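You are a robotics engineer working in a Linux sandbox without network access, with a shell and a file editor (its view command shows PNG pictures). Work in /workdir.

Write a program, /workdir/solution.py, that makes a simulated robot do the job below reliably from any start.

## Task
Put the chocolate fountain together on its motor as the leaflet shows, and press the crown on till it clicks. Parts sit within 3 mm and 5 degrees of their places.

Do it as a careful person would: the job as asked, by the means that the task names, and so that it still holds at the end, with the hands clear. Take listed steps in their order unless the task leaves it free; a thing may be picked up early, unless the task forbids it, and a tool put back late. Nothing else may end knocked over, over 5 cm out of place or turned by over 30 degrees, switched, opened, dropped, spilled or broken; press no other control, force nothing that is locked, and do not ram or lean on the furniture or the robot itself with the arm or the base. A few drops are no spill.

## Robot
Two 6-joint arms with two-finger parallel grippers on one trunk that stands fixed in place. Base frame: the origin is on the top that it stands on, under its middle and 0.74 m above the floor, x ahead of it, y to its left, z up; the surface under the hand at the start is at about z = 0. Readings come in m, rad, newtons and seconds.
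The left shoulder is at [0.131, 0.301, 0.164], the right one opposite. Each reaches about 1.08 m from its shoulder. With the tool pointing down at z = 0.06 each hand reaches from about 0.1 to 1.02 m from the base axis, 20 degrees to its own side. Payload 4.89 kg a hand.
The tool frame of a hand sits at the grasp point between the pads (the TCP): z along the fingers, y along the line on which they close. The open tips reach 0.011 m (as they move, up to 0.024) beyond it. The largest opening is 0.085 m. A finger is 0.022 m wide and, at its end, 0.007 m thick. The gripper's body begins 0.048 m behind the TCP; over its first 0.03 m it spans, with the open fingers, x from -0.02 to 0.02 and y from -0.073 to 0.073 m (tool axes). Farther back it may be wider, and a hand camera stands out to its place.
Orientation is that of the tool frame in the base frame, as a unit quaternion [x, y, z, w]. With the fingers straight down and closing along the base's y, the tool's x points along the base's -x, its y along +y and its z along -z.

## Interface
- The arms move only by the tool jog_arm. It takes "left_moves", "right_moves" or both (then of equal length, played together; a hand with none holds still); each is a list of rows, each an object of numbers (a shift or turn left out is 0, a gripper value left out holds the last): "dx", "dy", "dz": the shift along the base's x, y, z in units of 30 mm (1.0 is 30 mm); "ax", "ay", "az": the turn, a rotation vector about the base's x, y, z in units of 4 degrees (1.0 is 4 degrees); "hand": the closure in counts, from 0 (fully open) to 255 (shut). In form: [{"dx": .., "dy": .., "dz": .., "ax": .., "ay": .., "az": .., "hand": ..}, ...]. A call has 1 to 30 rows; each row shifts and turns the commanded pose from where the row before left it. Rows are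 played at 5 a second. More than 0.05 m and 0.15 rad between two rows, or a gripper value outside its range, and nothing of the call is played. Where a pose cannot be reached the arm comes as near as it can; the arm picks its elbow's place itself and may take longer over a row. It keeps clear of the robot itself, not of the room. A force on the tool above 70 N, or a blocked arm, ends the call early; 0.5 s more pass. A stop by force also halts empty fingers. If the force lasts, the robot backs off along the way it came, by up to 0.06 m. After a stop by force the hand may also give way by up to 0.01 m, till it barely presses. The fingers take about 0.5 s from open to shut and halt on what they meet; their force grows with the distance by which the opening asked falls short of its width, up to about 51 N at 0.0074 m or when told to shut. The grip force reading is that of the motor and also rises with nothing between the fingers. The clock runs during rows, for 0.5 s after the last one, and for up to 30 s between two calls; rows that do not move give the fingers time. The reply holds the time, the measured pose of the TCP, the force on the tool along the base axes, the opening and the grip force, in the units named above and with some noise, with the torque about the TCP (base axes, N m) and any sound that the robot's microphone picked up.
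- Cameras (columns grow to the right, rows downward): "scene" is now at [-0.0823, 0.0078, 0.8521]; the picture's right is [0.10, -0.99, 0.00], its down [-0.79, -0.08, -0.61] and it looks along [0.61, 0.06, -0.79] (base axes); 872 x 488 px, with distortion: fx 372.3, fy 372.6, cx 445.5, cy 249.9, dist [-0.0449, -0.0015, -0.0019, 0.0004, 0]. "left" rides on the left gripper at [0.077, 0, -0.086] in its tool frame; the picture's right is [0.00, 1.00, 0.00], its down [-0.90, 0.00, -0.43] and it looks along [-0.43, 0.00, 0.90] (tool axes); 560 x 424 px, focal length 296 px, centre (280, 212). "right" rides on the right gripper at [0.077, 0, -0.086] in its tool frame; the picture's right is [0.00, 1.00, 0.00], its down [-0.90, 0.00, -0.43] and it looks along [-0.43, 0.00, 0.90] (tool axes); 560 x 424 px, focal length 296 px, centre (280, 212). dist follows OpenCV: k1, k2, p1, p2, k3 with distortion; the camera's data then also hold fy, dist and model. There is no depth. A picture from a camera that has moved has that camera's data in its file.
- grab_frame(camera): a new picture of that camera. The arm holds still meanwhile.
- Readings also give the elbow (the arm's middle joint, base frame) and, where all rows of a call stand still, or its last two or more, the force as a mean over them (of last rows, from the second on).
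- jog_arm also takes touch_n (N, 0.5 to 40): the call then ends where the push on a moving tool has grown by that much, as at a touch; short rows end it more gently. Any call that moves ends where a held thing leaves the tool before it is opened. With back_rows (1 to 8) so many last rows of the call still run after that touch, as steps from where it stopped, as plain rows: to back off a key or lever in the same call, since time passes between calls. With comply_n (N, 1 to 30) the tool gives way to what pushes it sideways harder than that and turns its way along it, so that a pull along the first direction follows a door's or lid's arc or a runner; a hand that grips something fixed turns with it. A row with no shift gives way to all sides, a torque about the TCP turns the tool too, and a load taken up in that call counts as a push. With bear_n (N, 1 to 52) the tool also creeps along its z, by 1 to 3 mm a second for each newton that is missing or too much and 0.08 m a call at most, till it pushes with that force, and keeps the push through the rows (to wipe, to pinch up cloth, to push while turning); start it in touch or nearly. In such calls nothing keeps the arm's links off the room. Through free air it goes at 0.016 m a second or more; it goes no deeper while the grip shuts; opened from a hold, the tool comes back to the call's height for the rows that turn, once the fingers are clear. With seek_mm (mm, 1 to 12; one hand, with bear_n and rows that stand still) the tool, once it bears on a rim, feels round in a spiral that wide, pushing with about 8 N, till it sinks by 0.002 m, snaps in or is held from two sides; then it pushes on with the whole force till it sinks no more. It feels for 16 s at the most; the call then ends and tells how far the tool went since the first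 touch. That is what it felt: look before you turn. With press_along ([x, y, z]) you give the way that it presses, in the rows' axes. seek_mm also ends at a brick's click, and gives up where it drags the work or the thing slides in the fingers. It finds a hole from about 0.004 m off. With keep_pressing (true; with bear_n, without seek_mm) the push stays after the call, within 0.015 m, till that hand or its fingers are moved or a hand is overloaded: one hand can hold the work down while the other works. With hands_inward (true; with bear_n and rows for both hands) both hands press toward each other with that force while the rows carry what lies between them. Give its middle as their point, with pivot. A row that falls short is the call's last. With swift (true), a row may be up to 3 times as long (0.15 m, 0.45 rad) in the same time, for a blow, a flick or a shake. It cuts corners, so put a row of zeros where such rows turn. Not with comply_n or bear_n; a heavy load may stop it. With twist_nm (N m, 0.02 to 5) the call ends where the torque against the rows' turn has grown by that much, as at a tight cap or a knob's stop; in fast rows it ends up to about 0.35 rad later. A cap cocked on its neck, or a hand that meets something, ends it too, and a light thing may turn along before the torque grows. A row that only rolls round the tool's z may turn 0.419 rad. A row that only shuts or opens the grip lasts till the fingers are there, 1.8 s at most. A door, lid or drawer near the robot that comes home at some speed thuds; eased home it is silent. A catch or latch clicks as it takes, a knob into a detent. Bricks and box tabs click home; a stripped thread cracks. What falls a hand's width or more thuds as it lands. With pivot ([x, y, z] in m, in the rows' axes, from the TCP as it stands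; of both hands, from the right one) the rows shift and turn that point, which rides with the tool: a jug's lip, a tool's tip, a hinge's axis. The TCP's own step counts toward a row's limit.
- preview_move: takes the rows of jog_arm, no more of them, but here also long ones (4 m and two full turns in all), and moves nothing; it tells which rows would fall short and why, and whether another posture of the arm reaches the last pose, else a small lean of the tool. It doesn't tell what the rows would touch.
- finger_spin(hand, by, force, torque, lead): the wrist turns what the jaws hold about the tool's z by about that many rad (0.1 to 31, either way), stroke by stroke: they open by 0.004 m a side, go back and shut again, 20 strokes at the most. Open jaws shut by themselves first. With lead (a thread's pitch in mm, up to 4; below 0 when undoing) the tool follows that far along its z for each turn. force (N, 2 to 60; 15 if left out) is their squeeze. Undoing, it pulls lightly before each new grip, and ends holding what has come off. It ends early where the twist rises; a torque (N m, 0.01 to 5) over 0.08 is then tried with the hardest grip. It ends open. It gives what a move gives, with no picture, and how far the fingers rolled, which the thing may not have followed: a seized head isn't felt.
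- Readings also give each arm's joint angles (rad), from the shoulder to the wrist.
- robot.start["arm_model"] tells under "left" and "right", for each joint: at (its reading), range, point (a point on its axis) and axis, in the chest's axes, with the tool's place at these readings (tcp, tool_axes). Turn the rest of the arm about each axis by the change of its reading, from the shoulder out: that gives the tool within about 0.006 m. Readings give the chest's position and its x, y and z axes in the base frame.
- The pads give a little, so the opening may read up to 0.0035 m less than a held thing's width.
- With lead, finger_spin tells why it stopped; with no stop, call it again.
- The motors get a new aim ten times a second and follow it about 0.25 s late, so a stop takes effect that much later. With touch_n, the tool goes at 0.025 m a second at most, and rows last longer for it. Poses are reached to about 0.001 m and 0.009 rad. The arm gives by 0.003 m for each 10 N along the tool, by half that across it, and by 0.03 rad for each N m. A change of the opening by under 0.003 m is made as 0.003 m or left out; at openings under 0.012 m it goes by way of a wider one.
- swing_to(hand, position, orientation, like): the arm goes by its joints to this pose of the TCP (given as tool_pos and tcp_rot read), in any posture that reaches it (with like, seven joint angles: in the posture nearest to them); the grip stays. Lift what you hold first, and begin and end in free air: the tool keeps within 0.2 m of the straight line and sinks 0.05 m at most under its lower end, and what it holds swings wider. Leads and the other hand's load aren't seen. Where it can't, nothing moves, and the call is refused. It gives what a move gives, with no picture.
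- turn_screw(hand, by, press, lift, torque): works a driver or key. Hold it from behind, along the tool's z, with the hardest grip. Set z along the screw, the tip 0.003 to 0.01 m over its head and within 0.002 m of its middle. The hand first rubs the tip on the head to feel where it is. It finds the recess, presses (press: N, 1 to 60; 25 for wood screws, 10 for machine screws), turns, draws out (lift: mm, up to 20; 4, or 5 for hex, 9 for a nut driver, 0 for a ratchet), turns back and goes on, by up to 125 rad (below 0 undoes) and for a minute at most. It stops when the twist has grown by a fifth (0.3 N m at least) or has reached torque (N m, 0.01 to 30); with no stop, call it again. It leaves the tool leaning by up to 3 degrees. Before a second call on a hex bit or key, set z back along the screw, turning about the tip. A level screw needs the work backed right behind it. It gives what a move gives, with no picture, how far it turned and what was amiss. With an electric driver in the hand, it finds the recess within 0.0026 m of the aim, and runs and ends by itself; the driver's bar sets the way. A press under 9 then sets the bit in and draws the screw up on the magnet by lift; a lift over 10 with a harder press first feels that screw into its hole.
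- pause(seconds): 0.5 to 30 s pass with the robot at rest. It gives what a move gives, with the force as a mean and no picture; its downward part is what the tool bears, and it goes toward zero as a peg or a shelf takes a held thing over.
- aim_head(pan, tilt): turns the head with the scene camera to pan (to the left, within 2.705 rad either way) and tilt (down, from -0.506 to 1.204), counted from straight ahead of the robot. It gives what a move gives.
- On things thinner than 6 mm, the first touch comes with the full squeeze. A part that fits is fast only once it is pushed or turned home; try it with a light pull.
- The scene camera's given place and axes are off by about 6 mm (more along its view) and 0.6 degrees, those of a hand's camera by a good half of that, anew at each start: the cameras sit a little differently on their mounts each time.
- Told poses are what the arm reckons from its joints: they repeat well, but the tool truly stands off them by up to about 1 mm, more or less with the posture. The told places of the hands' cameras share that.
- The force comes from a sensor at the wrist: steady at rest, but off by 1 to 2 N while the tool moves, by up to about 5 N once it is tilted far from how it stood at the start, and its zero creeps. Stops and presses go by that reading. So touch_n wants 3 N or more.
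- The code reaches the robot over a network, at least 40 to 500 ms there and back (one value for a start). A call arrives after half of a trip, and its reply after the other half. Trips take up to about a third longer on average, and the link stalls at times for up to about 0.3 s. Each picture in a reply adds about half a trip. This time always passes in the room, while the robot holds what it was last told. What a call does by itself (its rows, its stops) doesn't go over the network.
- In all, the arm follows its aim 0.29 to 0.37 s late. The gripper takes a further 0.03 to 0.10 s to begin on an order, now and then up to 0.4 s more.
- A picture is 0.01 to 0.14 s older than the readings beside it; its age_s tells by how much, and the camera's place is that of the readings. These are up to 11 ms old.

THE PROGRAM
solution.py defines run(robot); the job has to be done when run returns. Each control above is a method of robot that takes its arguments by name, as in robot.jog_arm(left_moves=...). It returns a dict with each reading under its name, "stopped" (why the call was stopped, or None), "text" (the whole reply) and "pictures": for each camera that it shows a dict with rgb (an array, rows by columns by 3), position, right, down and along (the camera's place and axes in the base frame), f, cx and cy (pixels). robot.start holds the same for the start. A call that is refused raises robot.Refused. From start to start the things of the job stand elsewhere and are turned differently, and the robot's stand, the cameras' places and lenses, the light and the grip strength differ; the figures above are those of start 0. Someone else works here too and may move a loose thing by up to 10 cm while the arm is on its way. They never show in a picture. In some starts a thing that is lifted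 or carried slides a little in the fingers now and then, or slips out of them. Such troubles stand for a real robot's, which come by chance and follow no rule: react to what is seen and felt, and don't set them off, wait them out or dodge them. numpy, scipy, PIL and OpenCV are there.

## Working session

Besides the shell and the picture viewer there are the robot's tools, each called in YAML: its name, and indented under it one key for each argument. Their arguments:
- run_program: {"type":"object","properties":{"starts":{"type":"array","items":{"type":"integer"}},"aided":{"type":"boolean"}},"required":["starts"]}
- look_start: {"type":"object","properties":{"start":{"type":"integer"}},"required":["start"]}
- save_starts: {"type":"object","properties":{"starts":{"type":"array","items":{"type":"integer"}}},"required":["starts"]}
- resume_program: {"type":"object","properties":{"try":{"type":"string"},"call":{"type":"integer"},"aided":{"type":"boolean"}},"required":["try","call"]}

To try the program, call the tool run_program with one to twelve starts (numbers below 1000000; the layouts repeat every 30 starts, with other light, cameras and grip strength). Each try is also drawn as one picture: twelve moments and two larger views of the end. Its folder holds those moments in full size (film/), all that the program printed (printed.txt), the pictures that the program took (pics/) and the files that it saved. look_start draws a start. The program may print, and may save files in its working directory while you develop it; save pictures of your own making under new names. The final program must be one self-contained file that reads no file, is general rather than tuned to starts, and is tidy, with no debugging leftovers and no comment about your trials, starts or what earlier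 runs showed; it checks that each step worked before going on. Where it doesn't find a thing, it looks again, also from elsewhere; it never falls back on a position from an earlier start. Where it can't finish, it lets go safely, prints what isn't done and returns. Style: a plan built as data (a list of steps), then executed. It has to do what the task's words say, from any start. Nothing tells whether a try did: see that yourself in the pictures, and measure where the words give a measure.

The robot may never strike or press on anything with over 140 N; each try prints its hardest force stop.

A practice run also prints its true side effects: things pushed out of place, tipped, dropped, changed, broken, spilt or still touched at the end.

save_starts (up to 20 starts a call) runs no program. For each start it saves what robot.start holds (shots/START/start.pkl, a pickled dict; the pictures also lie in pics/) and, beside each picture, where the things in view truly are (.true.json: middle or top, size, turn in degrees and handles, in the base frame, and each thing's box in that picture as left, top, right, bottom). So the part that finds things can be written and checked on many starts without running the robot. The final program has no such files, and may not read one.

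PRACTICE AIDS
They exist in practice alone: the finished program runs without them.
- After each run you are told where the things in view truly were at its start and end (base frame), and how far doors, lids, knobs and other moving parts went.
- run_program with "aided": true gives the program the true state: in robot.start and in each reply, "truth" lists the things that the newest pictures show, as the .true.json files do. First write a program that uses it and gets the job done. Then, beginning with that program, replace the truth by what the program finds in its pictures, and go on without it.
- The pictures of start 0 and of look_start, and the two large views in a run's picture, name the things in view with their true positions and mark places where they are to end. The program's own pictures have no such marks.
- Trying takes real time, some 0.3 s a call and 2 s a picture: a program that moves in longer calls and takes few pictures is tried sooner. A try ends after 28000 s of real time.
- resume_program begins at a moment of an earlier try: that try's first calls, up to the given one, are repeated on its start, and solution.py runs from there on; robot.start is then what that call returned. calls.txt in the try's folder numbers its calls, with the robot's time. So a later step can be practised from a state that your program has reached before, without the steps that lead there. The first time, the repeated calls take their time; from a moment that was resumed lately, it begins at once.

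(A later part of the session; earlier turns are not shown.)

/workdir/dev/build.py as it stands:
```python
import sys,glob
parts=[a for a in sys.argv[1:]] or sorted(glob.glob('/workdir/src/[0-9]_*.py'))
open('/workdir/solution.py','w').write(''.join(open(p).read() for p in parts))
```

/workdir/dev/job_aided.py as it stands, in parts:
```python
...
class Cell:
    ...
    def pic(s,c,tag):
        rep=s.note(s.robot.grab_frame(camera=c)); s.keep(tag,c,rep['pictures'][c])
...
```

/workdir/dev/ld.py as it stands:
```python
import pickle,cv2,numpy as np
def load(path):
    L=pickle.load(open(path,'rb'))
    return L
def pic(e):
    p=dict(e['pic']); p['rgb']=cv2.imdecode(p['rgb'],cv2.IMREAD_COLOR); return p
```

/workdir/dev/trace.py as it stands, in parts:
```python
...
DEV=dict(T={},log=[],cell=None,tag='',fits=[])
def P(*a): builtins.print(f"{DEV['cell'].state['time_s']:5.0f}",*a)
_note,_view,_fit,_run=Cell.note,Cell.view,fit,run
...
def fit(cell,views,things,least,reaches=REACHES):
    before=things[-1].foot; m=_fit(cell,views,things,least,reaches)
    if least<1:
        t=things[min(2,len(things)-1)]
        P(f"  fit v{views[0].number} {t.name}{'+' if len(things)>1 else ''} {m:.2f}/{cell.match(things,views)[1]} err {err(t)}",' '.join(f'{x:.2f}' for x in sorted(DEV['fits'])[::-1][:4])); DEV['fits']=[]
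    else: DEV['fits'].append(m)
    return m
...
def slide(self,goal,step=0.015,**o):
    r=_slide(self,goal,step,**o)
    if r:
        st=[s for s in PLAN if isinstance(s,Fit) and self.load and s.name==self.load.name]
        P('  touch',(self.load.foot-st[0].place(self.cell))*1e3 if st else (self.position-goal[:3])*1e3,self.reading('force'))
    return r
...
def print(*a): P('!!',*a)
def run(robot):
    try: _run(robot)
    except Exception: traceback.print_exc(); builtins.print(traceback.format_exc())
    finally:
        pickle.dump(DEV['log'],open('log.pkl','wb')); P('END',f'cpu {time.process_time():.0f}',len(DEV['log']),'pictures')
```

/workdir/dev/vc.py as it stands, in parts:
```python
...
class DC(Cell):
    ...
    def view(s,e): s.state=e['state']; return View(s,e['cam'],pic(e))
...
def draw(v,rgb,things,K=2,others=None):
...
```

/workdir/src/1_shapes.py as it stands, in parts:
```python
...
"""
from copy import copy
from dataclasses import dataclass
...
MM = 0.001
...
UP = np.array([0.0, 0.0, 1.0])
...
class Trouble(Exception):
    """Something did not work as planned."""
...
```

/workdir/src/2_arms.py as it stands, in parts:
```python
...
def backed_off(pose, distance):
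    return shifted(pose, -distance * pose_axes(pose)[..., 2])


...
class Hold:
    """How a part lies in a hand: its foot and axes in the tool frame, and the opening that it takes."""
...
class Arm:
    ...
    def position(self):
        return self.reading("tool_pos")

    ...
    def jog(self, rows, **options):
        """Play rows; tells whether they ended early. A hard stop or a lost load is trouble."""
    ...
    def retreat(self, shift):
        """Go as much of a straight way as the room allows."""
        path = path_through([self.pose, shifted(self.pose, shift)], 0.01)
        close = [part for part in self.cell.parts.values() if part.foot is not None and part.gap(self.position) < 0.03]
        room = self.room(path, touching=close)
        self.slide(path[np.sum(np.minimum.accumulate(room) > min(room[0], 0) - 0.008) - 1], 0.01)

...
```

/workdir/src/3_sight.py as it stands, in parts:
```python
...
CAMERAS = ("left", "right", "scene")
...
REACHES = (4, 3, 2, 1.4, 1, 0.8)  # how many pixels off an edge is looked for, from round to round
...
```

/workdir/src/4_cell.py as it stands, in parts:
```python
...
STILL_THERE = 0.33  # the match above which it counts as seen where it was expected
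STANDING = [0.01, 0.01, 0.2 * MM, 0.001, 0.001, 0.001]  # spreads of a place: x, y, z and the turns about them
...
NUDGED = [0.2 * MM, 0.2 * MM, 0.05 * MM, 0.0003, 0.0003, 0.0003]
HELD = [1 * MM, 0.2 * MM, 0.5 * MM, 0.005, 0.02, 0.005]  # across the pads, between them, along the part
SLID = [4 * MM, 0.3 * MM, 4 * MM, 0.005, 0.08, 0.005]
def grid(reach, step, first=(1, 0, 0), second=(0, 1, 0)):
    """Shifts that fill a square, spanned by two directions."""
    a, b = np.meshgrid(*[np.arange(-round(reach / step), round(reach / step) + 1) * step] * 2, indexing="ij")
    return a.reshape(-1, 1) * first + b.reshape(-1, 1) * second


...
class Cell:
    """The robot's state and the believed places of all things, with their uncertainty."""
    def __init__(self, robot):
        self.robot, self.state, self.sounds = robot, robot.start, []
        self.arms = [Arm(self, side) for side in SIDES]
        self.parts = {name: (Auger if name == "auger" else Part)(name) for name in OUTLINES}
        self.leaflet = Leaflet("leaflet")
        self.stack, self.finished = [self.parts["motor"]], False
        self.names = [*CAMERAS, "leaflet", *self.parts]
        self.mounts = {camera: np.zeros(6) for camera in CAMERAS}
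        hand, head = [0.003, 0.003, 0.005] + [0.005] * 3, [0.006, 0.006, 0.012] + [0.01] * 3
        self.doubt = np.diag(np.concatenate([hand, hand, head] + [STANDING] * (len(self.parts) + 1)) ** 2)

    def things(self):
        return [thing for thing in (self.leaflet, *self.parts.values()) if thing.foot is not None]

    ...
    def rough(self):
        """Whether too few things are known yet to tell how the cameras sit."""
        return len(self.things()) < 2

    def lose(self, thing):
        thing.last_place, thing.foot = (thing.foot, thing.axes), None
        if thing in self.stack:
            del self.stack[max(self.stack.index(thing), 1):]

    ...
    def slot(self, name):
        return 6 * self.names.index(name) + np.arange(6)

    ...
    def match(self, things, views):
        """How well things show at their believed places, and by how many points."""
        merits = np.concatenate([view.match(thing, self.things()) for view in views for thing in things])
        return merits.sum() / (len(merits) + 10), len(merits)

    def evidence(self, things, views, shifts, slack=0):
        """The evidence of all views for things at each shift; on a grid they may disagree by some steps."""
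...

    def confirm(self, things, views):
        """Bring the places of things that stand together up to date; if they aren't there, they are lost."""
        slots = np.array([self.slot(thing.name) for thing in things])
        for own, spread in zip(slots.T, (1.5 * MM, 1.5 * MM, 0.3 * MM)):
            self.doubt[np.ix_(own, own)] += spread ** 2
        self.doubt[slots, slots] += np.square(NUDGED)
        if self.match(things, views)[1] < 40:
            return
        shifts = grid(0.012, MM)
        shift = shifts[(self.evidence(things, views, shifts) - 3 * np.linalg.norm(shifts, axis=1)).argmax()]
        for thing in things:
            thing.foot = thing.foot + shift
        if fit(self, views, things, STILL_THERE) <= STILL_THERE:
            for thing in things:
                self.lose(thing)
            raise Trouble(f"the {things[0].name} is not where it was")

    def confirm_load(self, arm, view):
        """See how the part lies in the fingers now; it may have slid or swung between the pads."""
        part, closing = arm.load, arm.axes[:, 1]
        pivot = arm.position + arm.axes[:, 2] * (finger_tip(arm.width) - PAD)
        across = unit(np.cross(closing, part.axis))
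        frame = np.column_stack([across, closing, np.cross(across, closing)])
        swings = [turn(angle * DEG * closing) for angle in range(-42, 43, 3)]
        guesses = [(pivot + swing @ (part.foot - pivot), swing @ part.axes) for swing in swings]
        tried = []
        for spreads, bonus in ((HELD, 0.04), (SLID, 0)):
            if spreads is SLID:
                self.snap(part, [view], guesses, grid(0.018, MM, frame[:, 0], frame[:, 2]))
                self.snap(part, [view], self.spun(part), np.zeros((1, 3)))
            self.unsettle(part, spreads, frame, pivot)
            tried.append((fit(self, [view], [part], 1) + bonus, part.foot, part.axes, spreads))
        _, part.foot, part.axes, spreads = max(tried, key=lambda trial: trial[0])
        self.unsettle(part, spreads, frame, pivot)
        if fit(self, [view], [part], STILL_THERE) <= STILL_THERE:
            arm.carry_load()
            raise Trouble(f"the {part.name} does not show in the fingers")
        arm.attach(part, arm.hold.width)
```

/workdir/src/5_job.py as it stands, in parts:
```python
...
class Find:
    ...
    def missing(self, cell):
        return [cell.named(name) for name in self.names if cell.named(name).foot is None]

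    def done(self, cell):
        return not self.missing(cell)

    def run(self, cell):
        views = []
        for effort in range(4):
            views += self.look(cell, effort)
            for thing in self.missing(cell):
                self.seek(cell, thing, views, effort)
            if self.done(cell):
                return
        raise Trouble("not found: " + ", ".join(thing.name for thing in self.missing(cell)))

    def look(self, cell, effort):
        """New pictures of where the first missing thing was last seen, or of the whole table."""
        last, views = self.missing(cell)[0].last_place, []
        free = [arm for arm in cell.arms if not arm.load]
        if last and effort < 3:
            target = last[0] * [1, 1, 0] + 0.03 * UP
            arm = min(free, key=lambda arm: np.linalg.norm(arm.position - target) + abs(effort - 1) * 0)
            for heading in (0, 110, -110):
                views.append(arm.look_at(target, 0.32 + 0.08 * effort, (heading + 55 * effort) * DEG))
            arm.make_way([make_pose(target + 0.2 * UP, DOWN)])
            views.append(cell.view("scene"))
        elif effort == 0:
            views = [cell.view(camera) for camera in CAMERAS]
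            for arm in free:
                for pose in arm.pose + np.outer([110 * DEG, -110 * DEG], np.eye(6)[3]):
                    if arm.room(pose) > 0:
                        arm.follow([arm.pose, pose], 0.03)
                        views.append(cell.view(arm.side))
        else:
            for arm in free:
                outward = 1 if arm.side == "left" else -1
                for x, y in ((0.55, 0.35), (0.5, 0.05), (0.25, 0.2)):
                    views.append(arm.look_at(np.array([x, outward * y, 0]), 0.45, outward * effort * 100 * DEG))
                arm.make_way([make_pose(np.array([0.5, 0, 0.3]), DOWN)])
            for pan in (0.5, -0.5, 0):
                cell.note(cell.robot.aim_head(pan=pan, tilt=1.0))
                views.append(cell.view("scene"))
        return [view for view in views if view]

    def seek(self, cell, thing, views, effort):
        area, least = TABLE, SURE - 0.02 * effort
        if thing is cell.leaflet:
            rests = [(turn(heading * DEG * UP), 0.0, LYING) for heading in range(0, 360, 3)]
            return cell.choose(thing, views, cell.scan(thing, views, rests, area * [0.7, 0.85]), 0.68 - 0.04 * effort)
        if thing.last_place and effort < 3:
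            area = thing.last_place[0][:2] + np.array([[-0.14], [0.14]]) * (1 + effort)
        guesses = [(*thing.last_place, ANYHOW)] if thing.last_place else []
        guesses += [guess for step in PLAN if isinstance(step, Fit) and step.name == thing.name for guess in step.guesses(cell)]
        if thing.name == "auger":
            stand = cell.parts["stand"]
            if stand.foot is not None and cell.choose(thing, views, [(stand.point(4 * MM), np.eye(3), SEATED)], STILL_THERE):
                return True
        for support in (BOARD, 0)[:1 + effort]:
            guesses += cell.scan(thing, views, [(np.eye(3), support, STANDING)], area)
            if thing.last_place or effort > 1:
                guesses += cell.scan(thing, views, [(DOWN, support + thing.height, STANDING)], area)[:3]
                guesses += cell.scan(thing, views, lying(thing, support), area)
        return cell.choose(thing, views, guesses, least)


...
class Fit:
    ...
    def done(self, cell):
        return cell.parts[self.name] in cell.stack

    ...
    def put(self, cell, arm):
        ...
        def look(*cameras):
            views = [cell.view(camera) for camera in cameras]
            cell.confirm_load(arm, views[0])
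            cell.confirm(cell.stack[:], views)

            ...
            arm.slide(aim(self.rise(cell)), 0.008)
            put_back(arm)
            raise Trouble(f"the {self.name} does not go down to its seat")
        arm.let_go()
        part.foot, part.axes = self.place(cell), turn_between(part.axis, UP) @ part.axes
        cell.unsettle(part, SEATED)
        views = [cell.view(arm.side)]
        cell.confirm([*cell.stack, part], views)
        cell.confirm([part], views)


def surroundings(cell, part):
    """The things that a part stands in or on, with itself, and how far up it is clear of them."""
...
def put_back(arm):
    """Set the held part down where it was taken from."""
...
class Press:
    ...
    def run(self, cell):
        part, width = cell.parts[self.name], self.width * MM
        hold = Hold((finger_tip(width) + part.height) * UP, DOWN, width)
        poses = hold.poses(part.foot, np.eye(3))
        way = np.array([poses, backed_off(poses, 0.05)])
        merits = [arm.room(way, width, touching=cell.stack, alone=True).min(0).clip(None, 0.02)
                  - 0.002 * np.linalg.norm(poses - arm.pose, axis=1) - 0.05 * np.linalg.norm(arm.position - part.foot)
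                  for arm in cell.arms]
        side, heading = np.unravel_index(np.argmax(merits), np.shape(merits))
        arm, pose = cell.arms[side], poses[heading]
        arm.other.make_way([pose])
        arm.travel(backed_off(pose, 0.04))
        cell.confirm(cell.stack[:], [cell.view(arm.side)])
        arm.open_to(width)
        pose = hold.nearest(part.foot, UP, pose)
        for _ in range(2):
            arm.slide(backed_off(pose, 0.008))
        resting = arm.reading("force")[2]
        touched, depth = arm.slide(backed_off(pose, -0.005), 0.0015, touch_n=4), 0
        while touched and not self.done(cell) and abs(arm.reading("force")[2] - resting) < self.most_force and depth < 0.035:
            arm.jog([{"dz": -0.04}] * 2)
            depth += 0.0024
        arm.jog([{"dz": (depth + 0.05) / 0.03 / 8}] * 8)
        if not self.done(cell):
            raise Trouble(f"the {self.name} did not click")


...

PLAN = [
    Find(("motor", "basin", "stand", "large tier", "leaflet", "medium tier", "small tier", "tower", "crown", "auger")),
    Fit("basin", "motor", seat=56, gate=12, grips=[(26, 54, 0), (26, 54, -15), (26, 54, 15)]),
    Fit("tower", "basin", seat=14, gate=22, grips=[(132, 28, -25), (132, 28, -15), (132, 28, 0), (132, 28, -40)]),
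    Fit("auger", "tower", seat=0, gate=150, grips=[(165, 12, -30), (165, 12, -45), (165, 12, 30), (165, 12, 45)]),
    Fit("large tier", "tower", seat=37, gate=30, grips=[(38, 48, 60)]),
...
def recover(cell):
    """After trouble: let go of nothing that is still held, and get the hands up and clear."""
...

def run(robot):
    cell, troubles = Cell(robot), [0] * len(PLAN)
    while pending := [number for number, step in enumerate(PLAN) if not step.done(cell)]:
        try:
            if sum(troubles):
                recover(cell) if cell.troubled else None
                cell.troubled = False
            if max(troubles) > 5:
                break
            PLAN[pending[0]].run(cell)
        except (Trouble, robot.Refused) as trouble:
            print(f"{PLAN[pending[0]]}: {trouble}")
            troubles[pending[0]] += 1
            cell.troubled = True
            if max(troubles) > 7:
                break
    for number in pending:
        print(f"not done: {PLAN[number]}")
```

View /workdir/runs/013_start0/film.png

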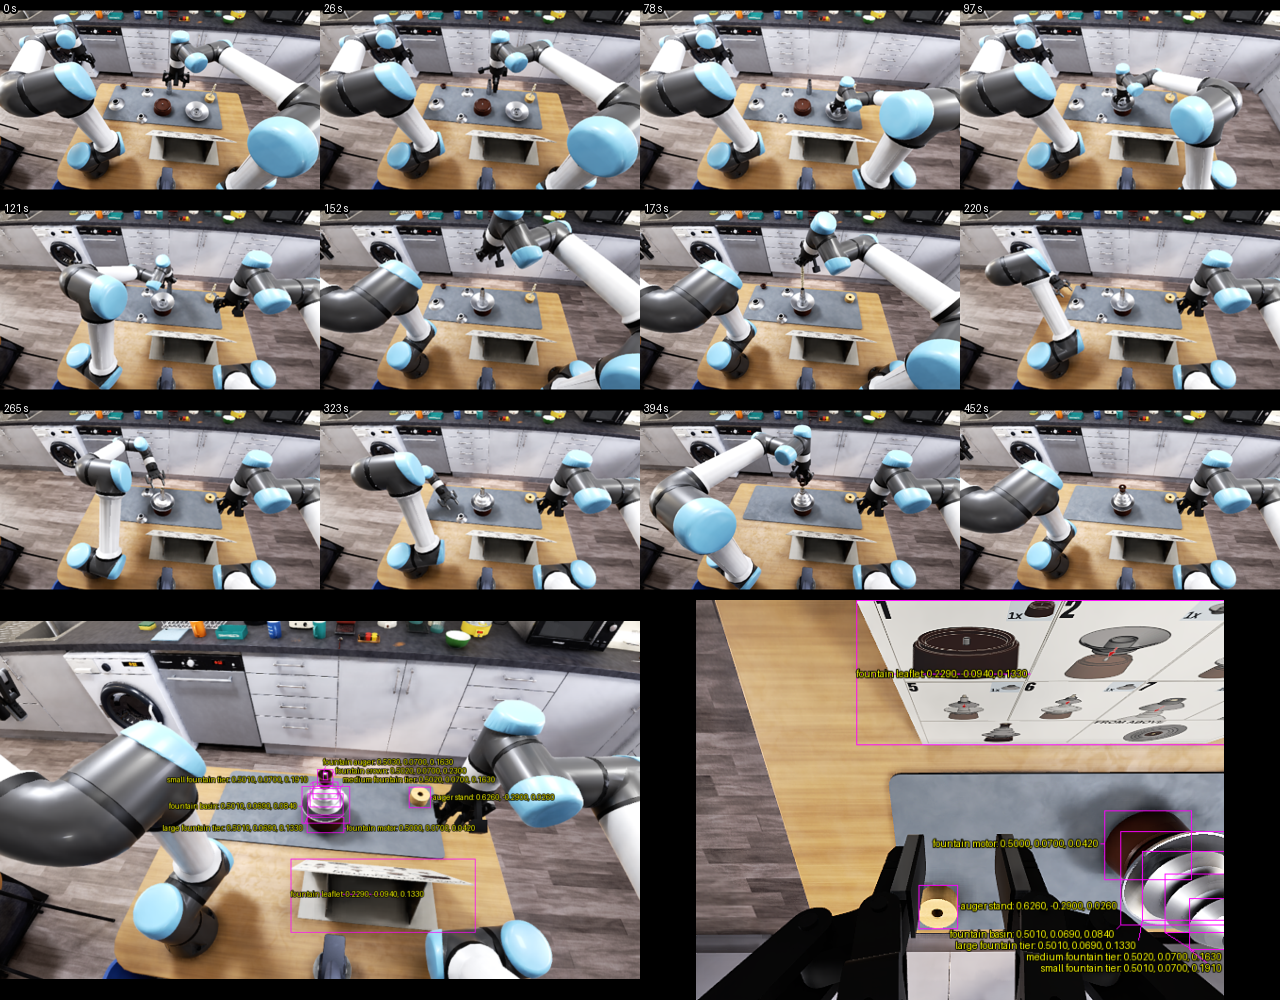

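```bash
cd /workdir && python - <<'E'
s=open('src/4_cell.py').read()
i,j=s.index('    def confirm(self'),s.index('    def confirm_load(')
s=s[:i]+'''    def confirm(self, things, views, drift=1.5 * MM):
        """Bring the places of things that stand together up to date; if they aren't there, they are lost."""
        if self.match(things, views)[1] < 40:
            return
        shifts = grid(0.012, MM)
        scores = self.evidence(things, views, shifts)
        if scores.max() > 1.25 * scores[np.linalg.norm(shifts, axis=1) < 1.5 * MM].max():
            drift = 3 * MM
            for thing in things:
                thing.foot = thing.foot + shifts[scores.argmax()]
        slots = np.array([self.slot(thing.name) for thing in things])
        for common, spread in zip(slots.T, (drift, drift, drift / 5)):
            self.doubt[np.ix_(common, common)] += spread ** 2
        self.doubt[slots, slots] += np.square(NUDGED)
        if fit(self, views, things, STILL_THERE) <= STILL_THERE:
            for thing in things:
                self.lose(thing)
            raise Trouble(f"the {things[0].name} is not where it was")

'''+s[j:]
s=s.replace('''        hand, head = [0.003, 0.003, 0.005] + [0.005] * 3, [0.006, 0.006, 0.012] + [0.01] * 3
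        self.doubt = np.diag(np.concatenate([hand, hand, head] + [STANDING] * (len(self.parts) + 1)) ** 2)
''','''        self.doubt = np.diag(np.concatenate([HAND_MOUNT, HAND_MOUNT, HEAD_MOUNT] + [STANDING] * (len(self.parts) + 1)) ** 2)
''')
s=s.replace('''HELD = [''','''HAND_MOUNT = [0.003, 0.003, 0.005] + [0.005] * 3
HEAD_MOUNT = [0.006, 0.006, 0.012] + [0.01] * 3
HELD = [''')
s=s.replace('''    def confirm(self''','''    def refit(self, views):
        """Fit the cameras and all things anew and together, so that no early mistake stays."""
        slots = np.arange(6 * len(CAMERAS))
        self.doubt[slots, slots] += np.square(HAND_MOUNT * 2 + HEAD_MOUNT)
        slots = np.array([self.slot(thing.name)[:2] for thing in self.things()])
        self.doubt[slots, slots] += 0.005 ** 2
        fit(self, views, self.things(), 0, (5, 4) + REACHES)

    def confirm(self''',1)
open('src/4_cell.py','w').write(s)

s=open('src/5_job.py').read()
s=s.replace("cell.confirm(cell.stack[:], views)","cell.confirm(cell.stack[:], views, 0.5 * MM)")
s=s.replace('''        cell.confirm([part], views)


def surr''','''        cell.confirm([part], views, 0)


def surr''')
s=s.replace('''        views = []
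        for effort in range(4):
            views += self.look(cell, effort)
            for thing in self.missing(cell):
                self.seek(cell, thing, views, effort)
''','''        views, first = [], cell.rough()
        for effort in range(4):
            views += self.look(cell, effort)
            for thing in self.missing(cell):
                if self.seek(cell, thing, views, effort) and first and len(cell.things()) in (4, len(self.names)):
                    cell.refit(views)
''')
s=s.replace(" + abs(effort - 1) * 0)",")").replace("range(0, 360, 3)","range(0, 360, 4)")
s=s.replace('''        arm.jog([{"dz": (depth + 0.05) / 0.03 / 8}] * 8)
''','''        arm.jog([{"dz": depth / 0.03 / 4}] * 4)
        arm.slide(backed_off(pose, 0.05))
''')
i=s.index('def run(robot)')
s=s[:i]+'''def give_up(cell):
    for arm in cell.arms:
        if arm.load:
            put_back(arm)
        arm.retreat(max(0.3 - arm.position[2], 0) * UP)


def run(robot):
    cell, troubles = Cell(robot), []
    while step := next((step for step in PLAN if not step.done(cell)), None):
        if troubles.count(step) == TRIES:
            with suppress(Trouble, robot.Refused):
                give_up(cell)
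            print("Not done:", "; ".join(str(step) for step in PLAN if not step.done(cell)))
            return
        try:
            step.run(cell)
        except (Trouble, robot.Refused) as trouble:
            print(f"Trouble in the step '{step}': {trouble}")
            troubles.append(step)
            with suppress(Trouble, robot.Refused):
                recover(cell)
    print("The fountain is together and its crown has clicked.")
'''
s=s.replace("PLAN = [\n","TRIES = 6\nPLAN = [\n")
open('src/5_job.py','w').write(s)
s=open('src/1_shapes.py').read()
s=s.replace("from copy import copy","from contextlib import suppress\nfrom copy import copy")
open('src/1_shapes.py','w').write(s)
s=open('dev/trace.py').read()
s=s.replace('''def P(*a): builtins.print(f"{DEV['cell'].state['time_s']:5.0f}",*a)''','''def P(*a): builtins.print(f"{DEV['cell'].state['time_s']:5.0f}",*a,file=open('trace.txt','a'))''')
s=s.replace("traceback.print_exc(); builtins.print(traceback.format_exc())","P('!! CRASH',traceback.format_exc())")
open('dev/trace.py','w').write(s)
E
cat > dev/sum.py <<'E'
import sys,glob,re
for d in sorted(glob.glob(f'/workdir/runs/{sys.argv[1]}_*')):
    try: L=open(d+'/trace.txt').read().splitlines()
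    except FileNotFoundError: print(d,'no trace'); continue
    fits=[(float(re.search(r' (\d\.\d\d)/',l)[1]),l) for l in L if '  fit v' in l]
    lo=sorted(fits)[:2]
    print(d.split('/')[-1],L[-1].strip(),'touches',sum('touch' in l for l in L),'low:',[' '.join(l.split('err')[0].split()[2:]) for m,l in lo])
    for l in L:
        if ('!!' in l and 'is together' not in l) or 'MOVED' in l or ('heard' in l and 'snap' not in l) or ('STOP' in l and 'held thing' not in l) or not re.match(r' *\d+ ',l): print('     ',l[:150])
E
python dev/build.py src/[0-9]_*.py dev/trace.py && python -c "import solution"
```

```text
(no output)
```

run_program:
  starts: [41,42,43,44,45,46,50,54,56,57]
  aided: true

```text
start 41: the program ran to its end; ended at 428 s after 281 calls; force stops 0; side effects: none; picture: runs/014_start41/film.png
truly, at the start (base frame, m): fountain motor middle [0.48, 0.026, 0.042], turned -59.0 degrees; fountain basin middle [0.473, -0.194, 0.028], turned 91.0 degrees; fountain tower middle [0.683, -0.203, 0.083], turned -13.0 degrees; fountain auger middle [0.615, -0.301, 0.097], turned 91.0 degrees; large fountain tier middle [0.537, 0.483, 0.026], turned 172.0 degrees; medium fountain tier middle [0.628, 0.321, 0.026], turned 163.0 degrees; small fountain tier middle [0.363, 0.34, 0.026], turned -143.0 degrees; fountain crown middle [0.655, 0.119, 0.022], turned -70.0 degrees; grey prep board middle [0.523, 0.057, 0.004], turned 91.0 degrees; auger stand middle [0.615, -0.301, 0.026], turned 91.0 degrees; fountain leaflet middle [0.209, -0.081, 0.133], turned 96.0 degrees
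truly, at the end (base frame, m): fountain motor middle [0.48, 0.026, 0.042], turned -59.0 degrees; fountain basin middle [0.48, 0.025, 0.084], turned 111.0 degrees; fountain tower middle [0.481, 0.026, 0.153], turned 17.0 degrees; fountain auger middle [0.482, 0.027, 0.163], turned 126.0 degrees; large fountain tier middle [0.48, 0.026, 0.133], turned 122.0 degrees; medium fountain tier middle [0.481, 0.025, 0.163], turned 133.0 degrees; small fountain tier middle [0.481, 0.026, 0.191], turned 157.0 degrees; fountain crown middle [0.481, 0.026, 0.23], turned -79.0 degrees; fountain leaflet middle [0.209, -0.081, 0.133], turned 96.0 degrees; auger stand middle [0.615, -0.301, 0.026], turned 91.0 degrees

start 42: the program ran to its end; ended at 501 s after 247 calls; force stops 0; side effects: none; picture: runs/014_start42/film.png
truly, at the start (base frame, m): fountain motor middle [0.528, -0.076, 0.042], turned 152.0 degrees; fountain basin middle [0.483, -0.267, 0.028], turned 90.0 degrees; fountain tower middle [0.624, 0.07, 0.083], turned -8.0 degrees; fountain auger middle [0.622, -0.378, 0.097], turned 90.0 degrees; large fountain tier middle [0.483, 0.313, 0.026], turned 90.0 degrees; medium fountain tier middle [0.64, 0.242, 0.026], turned -5.0 degrees; small fountain tier middle [0.467, 0.094, 0.026], turned -4.0 degrees; fountain crown middle [0.585, 0.369, 0.022], turned -171.0 degrees; grey prep board middle [0.54, -0.017, 0.004], turned 90.0 degrees; fountain leaflet middle [0.23, -0.164, 0.133], turned 86.0 degrees; auger stand middle [0.622, -0.378, 0.026], turned 90.0 degrees
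truly, at the end (base frame, m): fountain motor middle [0.528, -0.076, 0.042], turned 152.0 degrees; fountain basin middle [0.529, -0.076, 0.084], turned 110.0 degrees; fountain tower middle [0.53, -0.076, 0.153], turned -27.0 degrees; fountain auger middle [0.531, -0.077, 0.163], turned 117.0 degrees; large fountain tier middle [0.53, -0.076, 0.133], turned 39.0 degrees; medium fountain tier middle [0.53, -0.076, 0.163], turned -35.0 degrees; small fountain tier middle [0.53, -0.077, 0.191], turned -23.0 degrees; fountain crown middle [0.53, -0.076, 0.23], turned 149.0 degrees; fountain leaflet middle [0.23, -0.164, 0.133], turned 86.0 degrees

start 43: the program ran to its end; ended at 598 s after 311 calls; force stops 0; side effects: none; picture: runs/014_start43/film.png
truly, at the start (base frame, m): fountain motor middle [0.491, 0.011, 0.042], turned -29.0 degrees; fountain basin middle [0.487, -0.208, 0.028], turned 90.0 degrees; fountain tower middle [0.67, 0.094, 0.083], turned -180.0 degrees; fountain auger middle [0.627, -0.318, 0.097], turned 90.0 degrees; large fountain tier middle [0.482, 0.372, 0.026], turned 90.0 degrees; medium fountain tier middle [0.602, 0.218, 0.026], turned -103.0 degrees; small fountain tier middle [0.4, 0.193, 0.026], turned -164.0 degrees; fountain crown middle [0.584, 0.33, 0.022], turned -2.0 degrees; fountain leaflet middle [0.208, -0.141, 0.133], turned 94.0 degrees; grey prep board middle [0.542, 0.042, 0.004], turned 90.0 degrees
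truly, at the end (base frame, m): fountain motor middle [0.491, 0.011, 0.042], turned -29.0 degrees; fountain basin middle [0.492, 0.011, 0.084], turned 110.0 degrees; fountain tower middle [0.491, 0.011, 0.153], turned 170.0 degrees; fountain auger middle [0.493, 0.011, 0.163], turned 125.0 degrees; large fountain tier middle [0.492, 0.01, 0.133], turned 51.0 degrees; medium fountain tier middle [0.491, 0.01, 0.163], turned -118.0 degrees; small fountain tier middle [0.491, 0.01, 0.191], turned 176.0 degrees; fountain crown middle [0.491, 0.011, 0.23], turned -41.0 degrees; fountain leaflet middle [0.208, -0.141, 0.133], turned 94.0 degrees

start 44: the program ran to its end; ended at 373 s after 218 calls; force stops 0; side effects: none; picture: runs/014_start44/film.png
truly, at the start (base frame, m): fountain motor middle [0.488, -0.019, 0.042], turned -106.0 degrees; fountain basin middle [0.485, -0.203, 0.028], turned 90.0 degrees; fountain tower middle [0.673, -0.174, 0.083], turned -116.0 degrees; fountain auger middle [0.624, -0.314, 0.097], turned 90.0 degrees; large fountain tier middle [0.483, 0.457, 0.026], turned 15.0 degrees; medium fountain tier middle [0.679, 0.116, 0.026], turned -86.0 degrees; small fountain tier middle [0.381, 0.219, 0.026], turned 74.0 degrees; fountain crown middle [0.682, 0.326, 0.022], turned -160.0 degrees; fountain leaflet middle [0.187, -0.053, 0.133], turned 90.0 degrees; grey prep board middle [0.54, 0.047, 0.004], turned 90.0 degrees; auger stand middle [0.624, -0.314, 0.026], turned 90.0 degrees
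truly, at the end (base frame, m): fountain motor middle [0.488, -0.019, 0.042], turned -106.0 degrees; fountain basin middle [0.488, -0.019, 0.084], turned 100.0 degrees; fountain tower middle [0.488, -0.019, 0.153], turned -115.0 degrees; fountain auger middle [0.489, -0.02, 0.163], turned 99.0 degrees; large fountain tier middle [0.488, -0.019, 0.133], turned -47.0 degrees; medium fountain tier middle [0.488, -0.019, 0.163], turned -107.0 degrees; small fountain tier middle [0.487, -0.019, 0.191], turned 42.0 degrees; fountain crown middle [0.618, 0.188, 0.022], turned 108.0 degrees

start 45: the program ran to its end; ended at 573 s after 326 calls; force stops 0; side effects: none; picture: runs/014_start45/film.png
truly, at the start (base frame, m): fountain motor middle [0.658, -0.022, 0.042], turned -86.0 degrees; fountain basin middle [0.483, -0.28, 0.028], turned 90.0 degrees; fountain tower middle [0.612, -0.218, 0.083], turned -12.0 degrees; fountain auger middle [0.622, -0.391, 0.097], turned 90.0 degrees; large fountain tier middle [0.483, 0.3, 0.026], turned 90.0 degrees; medium fountain tier middle [0.668, 0.159, 0.026], turned 103.0 degrees; small fountain tier middle [0.381, 0.14, 0.026], turned -108.0 degrees; fountain crown middle [0.619, 0.341, 0.022], turned -148.0 degrees; auger stand middle [0.622, -0.391, 0.026], turned 90.0 degrees; fountain leaflet middle [0.238, -0.182, 0.133], turned 86.0 degrees; grey prep board middle [0.54, -0.03, 0.004], turned 90.0 degrees
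truly, at the end (base frame, m): fountain motor middle [0.658, -0.022, 0.042], turned -86.0 degrees; fountain basin middle [0.659, -0.022, 0.084], turned 110.0 degrees; fountain tower middle [0.659, -0.022, 0.153], turned 12.0 degrees; fountain auger middle [0.66, -0.022, 0.163], turned 121.0 degrees; large fountain tier middle [0.659, -0.022, 0.133], turned 49.0 degrees; medium fountain tier middle [0.659, -0.022, 0.163], turned 94.0 degrees; small fountain tier middle [0.659, -0.022, 0.191], turned -114.0 degrees; fountain crown middle [0.659, -0.022, 0.23], turned 177.0 degrees; fountain leaflet middle [0.238, -0.182, 0.133], turned 86.0 degrees

start 46: the program ran to its end; ended at 1135 s after 723 calls; force stops 0; side effects: none; picture: runs/014_start46/film.png
truly, at the start (base frame, m): fountain motor middle [0.477, 0.001, 0.042], turned -168.0 degrees; fountain basin middle [0.485, -0.2, 0.028], turned 90.0 degrees; fountain tower middle [0.637, 0.006, 0.083], turned -144.0 degrees; fountain auger middle [0.625, -0.31, 0.097], turned 90.0 degrees; large fountain tier middle [0.474, 0.466, 0.026], turned -21.0 degrees; medium fountain tier middle [0.653, 0.308, 0.026], turned 66.0 degrees; small fountain tier middle [0.406, 0.192, 0.026], turned -178.0 degrees; fountain crown middle [0.699, 0.416, 0.022], turned 1.0 degrees; grey prep board middle [0.54, 0.05, 0.004], turned 90.0 degrees; auger stand middle [0.625, -0.31, 0.026], turned 90.0 degrees; fountain leaflet middle [0.214, -0.105, 0.133], turned 85.0 degrees
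truly, at the end (base frame, m): fountain motor middle [0.477, 0.001, 0.042], turned -168.0 degrees; fountain basin middle [0.485, -0.199, 0.028], turned 89.0 degrees; fountain tower middle [0.637, 0.006, 0.083], turned -144.0 degrees; fountain auger middle [0.625, -0.31, 0.097], turned 90.0 degrees; large fountain tier middle [0.474, 0.466, 0.026], turned -21.0 degrees; medium fountain tier middle [0.653, 0.308, 0.026], turned 66.0 degrees; small fountain tier middle [0.406, 0.192, 0.026], turned -178.0 degrees; fountain crown middle [0.699, 0.416, 0.022], turned 1.0 degrees

start 50: the program ran to its end; ended at 586 s after 273 calls; force stops 0; side effects: none; picture: runs/014_start50/film.png
truly, at the start (base frame, m): fountain motor middle [0.472, 0.025, 0.042], turned 87.0 degrees; fountain basin middle [0.471, -0.175, 0.028], turned 91.0 degrees; fountain tower middle [0.69, -0.128, 0.083], turned 96.0 degrees; fountain auger middle [0.613, -0.282, 0.097], turned 91.0 degrees; large fountain tier middle [0.501, 0.448, 0.026], turned 25.0 degrees; medium fountain tier middle [0.654, 0.11, 0.026], turned -64.0 degrees; small fountain tier middle [0.413, 0.271, 0.026], turned -16.0 degrees; fountain crown middle [0.632, 0.433, 0.022], turned 86.0 degrees; auger stand middle [0.613, -0.282, 0.026], turned 91.0 degrees; grey prep board middle [0.521, 0.076, 0.004], turned 91.0 degrees; fountain leaflet middle [0.22, 0.028, 0.133], turned 93.0 degrees
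truly, at the end (base frame, m): fountain motor middle [0.472, 0.025, 0.042], turned 87.0 degrees; fountain basin middle [0.473, 0.025, 0.084], turned 112.0 degrees; fountain tower middle [0.474, 0.026, 0.153], turned 115.0 degrees; fountain auger middle [0.474, 0.026, 0.163], turned 122.0 degrees; large fountain tier middle [0.474, 0.025, 0.133], turned -116.0 degrees; medium fountain tier middle [0.474, 0.026, 0.163], turned -85.0 degrees; small fountain tier middle [0.474, 0.025, 0.191], turned -35.0 degrees; fountain crown middle [0.474, 0.026, 0.23], turned 47.0 degrees

start 54: the program ran to its end; ended at 530 s after 307 calls; force stops 0; side effects: none; picture: runs/014_start54/film.png
truly, at the start (base frame, m): fountain motor middle [0.616, -0.096, 0.042], turned 2.0 degrees; fountain basin middle [0.471, -0.321, 0.028], turned -171.0 degrees; fountain tower middle [0.651, -0.329, 0.083], turned 148.0 degrees; fountain auger middle [0.616, -0.478, 0.097], turned 89.0 degrees; large fountain tier middle [0.489, 0.285, 0.026], turned 117.0 degrees; medium fountain tier middle [0.658, 0.063, 0.026], turned -74.0 degrees; small fountain tier middle [0.425, -0.116, 0.026], turned 165.0 degrees; fountain crown middle [0.652, 0.266, 0.022], turned 132.0 degrees; auger stand middle [0.616, -0.478, 0.026], turned 89.0 degrees; grey prep board middle [0.535, -0.118, 0.004], turned 89.0 degrees
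truly, at the end (base frame, m): fountain motor middle [0.616, -0.097, 0.042], turned 2.0 degrees; fountain basin middle [0.617, -0.097, 0.084], turned -150.0 degrees; fountain tower middle [0.618, -0.097, 0.153], turned 169.0 degrees; fountain auger middle [0.619, -0.097, 0.163], turned 121.0 degrees; large fountain tier middle [0.618, -0.097, 0.133], turned 77.0 degrees; medium fountain tier middle [0.618, -0.097, 0.163], turned -85.0 degrees; small fountain tier middle [0.619, -0.097, 0.191], turned 174.0 degrees; fountain crown middle [0.618, -0.097, 0.23], turned 107.0 degrees; fountain leaflet middle [0.212, -0.132, 0.133], turned 96.0 degrees; grey prep board middle [0.535, -0.118, 0.004], turned 89.0 degrees

start 56: the program ran to its end; ended at 538 s after 285 calls; force stops 0; side effects: none; picture: runs/014_start56/film.png
truly, at the start (base frame, m): fountain motor middle [0.404, 0.03, 0.042], turned -64.0 degrees; fountain basin middle [0.538, -0.109, 0.028], turned -46.0 degrees; fountain tower middle [0.54, 0.077, 0.083], turned 135.0 degrees; fountain auger middle [0.694, -0.171, 0.097], turned 135.0 degrees; large fountain tier middle [0.148, 0.278, 0.026], turned -74.0 degrees; medium fountain tier middle [0.325, 0.226, 0.026], turned -123.0 degrees; small fountain tier middle [0.159, 0.028, 0.026], turned 69.0 degrees; fountain crown middle [0.231, 0.119, 0.022], turned 39.0 degrees; auger stand middle [0.694, -0.171, 0.026], turned 135.0 degrees; grey prep board middle [0.38, 0.025, 0.004], turned 135.0 degrees; fountain leaflet middle [0.272, -0.338, 0.133], turned 137.0 degrees
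truly, at the end (base frame, m): fountain motor middle [0.404, 0.03, 0.042], turned -64.0 degrees; fountain basin middle [0.404, 0.03, 0.084], turned -50.0 degrees; fountain tower middle [0.404, 0.031, 0.153], turned 122.0 degrees; fountain auger middle [0.405, 0.031, 0.163], turned 129.0 degrees; large fountain tier middle [0.404, 0.03, 0.133], turned -79.0 degrees; medium fountain tier middle [0.404, 0.031, 0.163], turned -152.0 degrees; small fountain tier middle [0.404, 0.03, 0.191], turned 75.0 degrees; fountain crown middle [0.404, 0.031, 0.23], turned 19.0 degrees; fountain leaflet middle [0.272, -0.338, 0.133], turned 137.0 degrees; grey prep board middle [0.38, 0.025, 0.004], turned 135.0 degrees

start 57: the program ran to its end; ended at 460 s after 262 calls; force stops 0; side effects: none; picture: runs/014_start57/film.png
truly, at the start (base frame, m): fountain motor middle [0.529, 0.023, 0.042], turned 1.0 degrees; fountain basin middle [0.474, -0.258, 0.028], turned 90.0 degrees; fountain tower middle [0.6, -0.261, 0.083], turned 113.0 degrees; fountain auger middle [0.614, -0.367, 0.097], turned 90.0 degrees; large fountain tier middle [0.473, 0.368, 0.026], turned -118.0 degrees; medium fountain tier middle [0.604, 0.183, 0.026], turned 90.0 degrees; small fountain tier middle [0.365, 0.133, 0.026], turned -148.0 degrees; fountain crown middle [0.656, 0.315, 0.022], turned -101.0 degrees; grey prep board middle [0.529, -0.008, 0.004], turned 90.0 degrees; auger stand middle [0.614, -0.367, 0.026], turned 90.0 degrees; fountain leaflet middle [0.178, -0.064, 0.133], turned 86.0 degrees
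truly, at the end (base frame, m): fountain motor middle [0.529, 0.023, 0.042], turned 1.0 degrees; fountain basin middle [0.529, 0.023, 0.084], turned 110.0 degrees; fountain tower middle [0.53, 0.022, 0.153], turned 123.0 degrees; fountain auger middle [0.531, 0.022, 0.163], turned 109.0 degrees; large fountain tier middle [0.53, 0.022, 0.133], turned -168.0 degrees; medium fountain tier middle [0.53, 0.022, 0.163], turned 90.0 degrees; small fountain tier middle [0.53, 0.022, 0.191], turned -158.0 degrees; fountain crown middle [0.53, 0.022, 0.23], turned -130.0 degrees
```

```bash
cd /workdir; python dev/sum.py 014
```

```text
014_start41 428 END cpu 102 68 pictures touches 9 low: ['v25 auger 0.43/253', 'v26 auger 0.44/307']
014_start42 500 END cpu 101 67 pictures touches 8 low: ['v64 medium tier 0.44/226', 'v0 auger 0.47/198']
014_start43 598 END cpu 109 89 pictures touches 8 low: ['v32 large tier 0.13/509', 'v24 auger 0.40/271']
        225   MOVED large fountain tier [0.482, 0.372, 0.026] [0.467, 0.306, 0.026] 0
        225 !! Trouble in the step 'put the large tier on the tower': the large tier is not where it was
        278 !! Trouble in the step 'put the large tier on the tower': the large tier slipped out of the fingers
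        394 !! Trouble in the step 'put the medium tier on the tower': the medium tier slipped out of the fingers
014_start44 372 END cpu 98 63 pictures touches 6 low: ['v0 large tier 0.46/842', 'v0 auger 0.48/353']
        342   heard thud
        342 !! Trouble in the step 'put the crown on the tower': the crown slipped out of the fingers
        367 !! Trouble in the step 'put the crown on the tower': no grip can bring the crown to its place
        367 !! Trouble in the step 'put the crown on the tower': no grip can bring the crown to its place
        367 !! Trouble in the step 'put the crown on the tower': no grip can bring the crown to its place
        367 !! Trouble in the step 'put the crown on the tower': no grip can bring the crown to its place
        367 !! Trouble in the step 'put the crown on the tower': no grip can bring the crown to its place
        372 !! Not done: put the crown on the tower; press the crown on till it clicks; look the fountain over and take the hands clear
014_start45 572 END cpu 118 86 pictures touches 10 low: ['v83 medium tier 0.40/210', 'v80 crown 0.42/427']
        140 !! Trouble in the step 'put the tower on the basin': the tower slipped out of the fingers
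        289 !! Trouble in the step 'put the large tier on the tower': the large tier slipped out of the fingers
        363 !! Trouble in the step 'put the large tier on the tower': the large tier met something over its seat
014_start46 1134 END cpu 770 138 pictures touches 55 low: ['v113 motor 0.30/848', 'v93 motor 0.34/847']
         77   MOVED fountain leaflet [0.214, -0.105, 0.133] [0.223, -0.105, 0.133] 0
        188 !! Trouble in the step 'find all things': not found: leaflet
        415 !! Trouble in the step 'put the basin on the motor': the basin does not go down to its seat
        591 !! Trouble in the step 'put the basin on the motor': the basin does not go down to its seat
        760 !! Trouble in the step 'put the basin on the motor': the basin does not go down to its seat
        906 !! Trouble in the step 'put the basin on the motor': the basin does not go down to its seat
        937 !! Trouble in the step 'put the basin on the motor': the motor is not where it was
       1106 !! Trouble in the step 'put the basin on the motor': the basin does not go down to its seat
       1134 !! Not done: put the basin on the motor; put the tower on the basin; put the auger on the tower; put the large tier on the tower; put the medium
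014_start50 585 END cpu 118 74 pictures touches 8 low: ['v9 basin 0.06/1060', 'v71 medium tier 0.34/217']
         78   MOVED fountain basin [0.471, -0.175, 0.028] [0.55, -0.153, 0.028] 0
         78 !! Trouble in the step 'put the basin on the motor': the basin is not where it was
        316   MOVED fountain leaflet [0.22, 0.028, 0.133] [0.228, 0.029, 0.133] 0
014_start54 530 END cpu 113 88 pictures touches 8 low: ['v57 crown 0.12/361', 'v78 medium tier 0.26/236']
        351   MOVED fountain crown [0.652, 0.266, 0.022] [0.618, 0.199, 0.022] 0
        351 !! Trouble in the step 'put the crown on the tower': the crown is not where it was
        462 !! Trouble in the step 'look the fountain over and take the hands clear': the medium tier is not where it was
        496 !! Trouble in the step 'look the fountain over and take the hands clear': the medium tier is not where it was
014_start56 537 END cpu 106 76 pictures touches 9 low: ['v73 medium tier 0.39/233', 'v0 auger 0.44/605']
        360 !! Trouble in the step 'put the small tier on the tower': the small tier slipped out of the fingers
014_start57 459 END cpu 102 74 pictures touches 8 low: ['v9 basin 0.08/1064', 'v71 medium tier 0.42/207']
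         72   MOVED fountain basin [0.474, -0.258, 0.028] [0.468, -0.203, 0.028] 0
         72 !! Trouble in the step 'put the basin on the motor': the basin is not where it was
```

```bash
cd /workdir && head -32 runs/014_start46/trace.txt | cut -c1-120; cat > dev/show.py <<'E'
"""show.py run n1 n2 ... : pictures of a traced run with the believed outlines"""
from vc import *
def restore(e):
    c=DC(); c.state=e['state']; c.mounts=dict(e['mounts']); c.doubt=e['doubt'].copy()
    for n,(f,a) in e['places'].items(): c.all[n].foot,c.all[n].axes=f,a
    c.stack=[c.all[n] for n in e['stack']]
    for a,l in zip(c.arms,e['load']):
        if l: a.load,a.hold=c.all[l[0]],Hold(*l[1:])
    return c
if __name__=='__main__':
    L=load(glob.glob(f'/workdir/runs/{sys.argv[1]}/log.pkl')[0]); ims=[]; K=float(sys.argv[2])
    for n in sys.argv[3:]:
        e=L[int(n.rstrip('r'))]; c=restore(e); im=pic(e)['rgb']
        if not n.endswith('r'): im=draw(c.view(e),im,c.things(),2)
        ims.append(cv2.resize(im,(int(im.shape[1]*424*K/im.shape[0]),int(424*K)),interpolation=cv2.INTER_AREA))
    rows=[[]]
    for im in ims:
        if sum(i.shape[1] for i in rows[-1])+im.shape[1]>1700: rows.append([])
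        rows[-1].append(im)
    rows=[np.hstack(r) for r in rows]; W=max(r.shape[1] for r in rows)
    cv2.imwrite('/tmp/a.png',np.vstack([np.pad(r,((0,0),(0,W-r.shape[1]),(0,0))) for r in rows])[...,::-1])
E
python dev/show.py 014_start46 0.7 0r 1r 2r 3r 4r 5r 6r
```

```text
    0 == find all things cpu 0
   25   fit v0 motor 0.48/2260 err [-3.  2. -0.] tilt 0.0/0 0.48 0.33 0.28 0.20
   25   fit v0 basin 0.45/1814 err [-0.5 -1.4  0.1] tilt 0.0/0 0.45 0.24 0.19 0.19
   25   fit v0 stand 0.56/237 err [ 1.3 -2.1  0.1] tilt 0.0/0 0.56 0.56 0.32 0.28
   25   fit v0 large tier 0.63/955 err [1.3 0.8 0.1] tilt 0.0/0 0.63 0.63 0.24 0.24
   25   fit v0 large tier+ 0.64/5327 err [0.8 0.  0.1] tilt 0.0/0 
   25   fit v0 medium tier 0.63/894 err [ 0.9 -0.   0.2] tilt 0.0/0 0.63 0.63 0.63 0.63
   25   fit v0 small tier 0.62/585 err [ 0.6  0.4 -0. ] tilt 0.0/0 0.62 0.33 0.32 0.25
   25   fit v0 tower 0.61/1009 err [ 0.4 -0.2  0. ] tilt 0.0/0 0.61 0.26 0.25 0.23
   25   fit v0 crown 0.66/482 err [ 1.2 -0.1 -0.1] tilt 0.0/0 0.66 0.40 0.40 0.29
   25   fit v0 auger 0.42/223 err [-1.1  0.7  0. ] tilt 0.0/0 0.42
   77   MOVED fountain leaflet [0.214, -0.105, 0.133] [0.223, -0.105, 0.133] 0
  188 !! Trouble in the step 'find all things': not found: leaflet
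  188 == find all things cpu 670
  232   fit v28 leaflet 0.67/1652 err [ 1.8 -1.8  0.4] tilt 0.3/0 0.67 0.52 0.50 0.47
  232 == put the basin on the motor cpu 715
  232   grip right [10. -0. -0.] [30.  0.  0.]
  273   fit v33 motor 0.71/849 err [ 0.1  0.2 -0.2] tilt 0.0/0 
  275   fit v34 basin 0.81/969 err [ 0.1  0.  -0.1] tilt 0.0/0 
  278   fit v35 basin 0.83/1139 err [ 0.  -0.1 -0.1] tilt 0.0/0 
  281   fit v36 basin 0.82/1073 err [ 0.2 -0.3  0.1] tilt 0.0/0 
  288   fit v37 basin 0.80/1072 err [0.2 0.  0.7] tilt 0.2/0 0.80 0.80
  288   fit v37 motor 0.57/68 err [16.2 -5.5 -0.1] tilt 0.0/0 
  295   fit v39 basin 0.80/1072 err [-0.2 -0.  -0.4] tilt 0.2/0 0.80 0.80
  303   touch [-0.3 -1.2 12.5] [-0.1  0.8 -1.5]
  305   fit v40 basin 0.81/1071 err [-0.1 -0.5  0.4] tilt 0.3/0 0.81 0.81
  313   touch [ 0.  -0.5 12.4] [-0.8  0.5 -1.4]
  318   fit v41 basin 0.80/1071 err [0.2 0.2 0.6] tilt 0.2/0 0.80 0.80
  322   touch [ 0.7  0.3 12.2] [-0.8  0.6 -1.5]
  327   fit v42 basin 0.80/1072 err [0.3 0.2 0.3] tilt 0.2/0 0.80 0.80
  335   touch [ 0.1  1.5 12.5] [-0.1  0.5 -2.2]
  338   fit v43 basin 0.80/1071 err [ 0.5 -0.1  0.1] tilt 0.3/0 0.80 0.80
```

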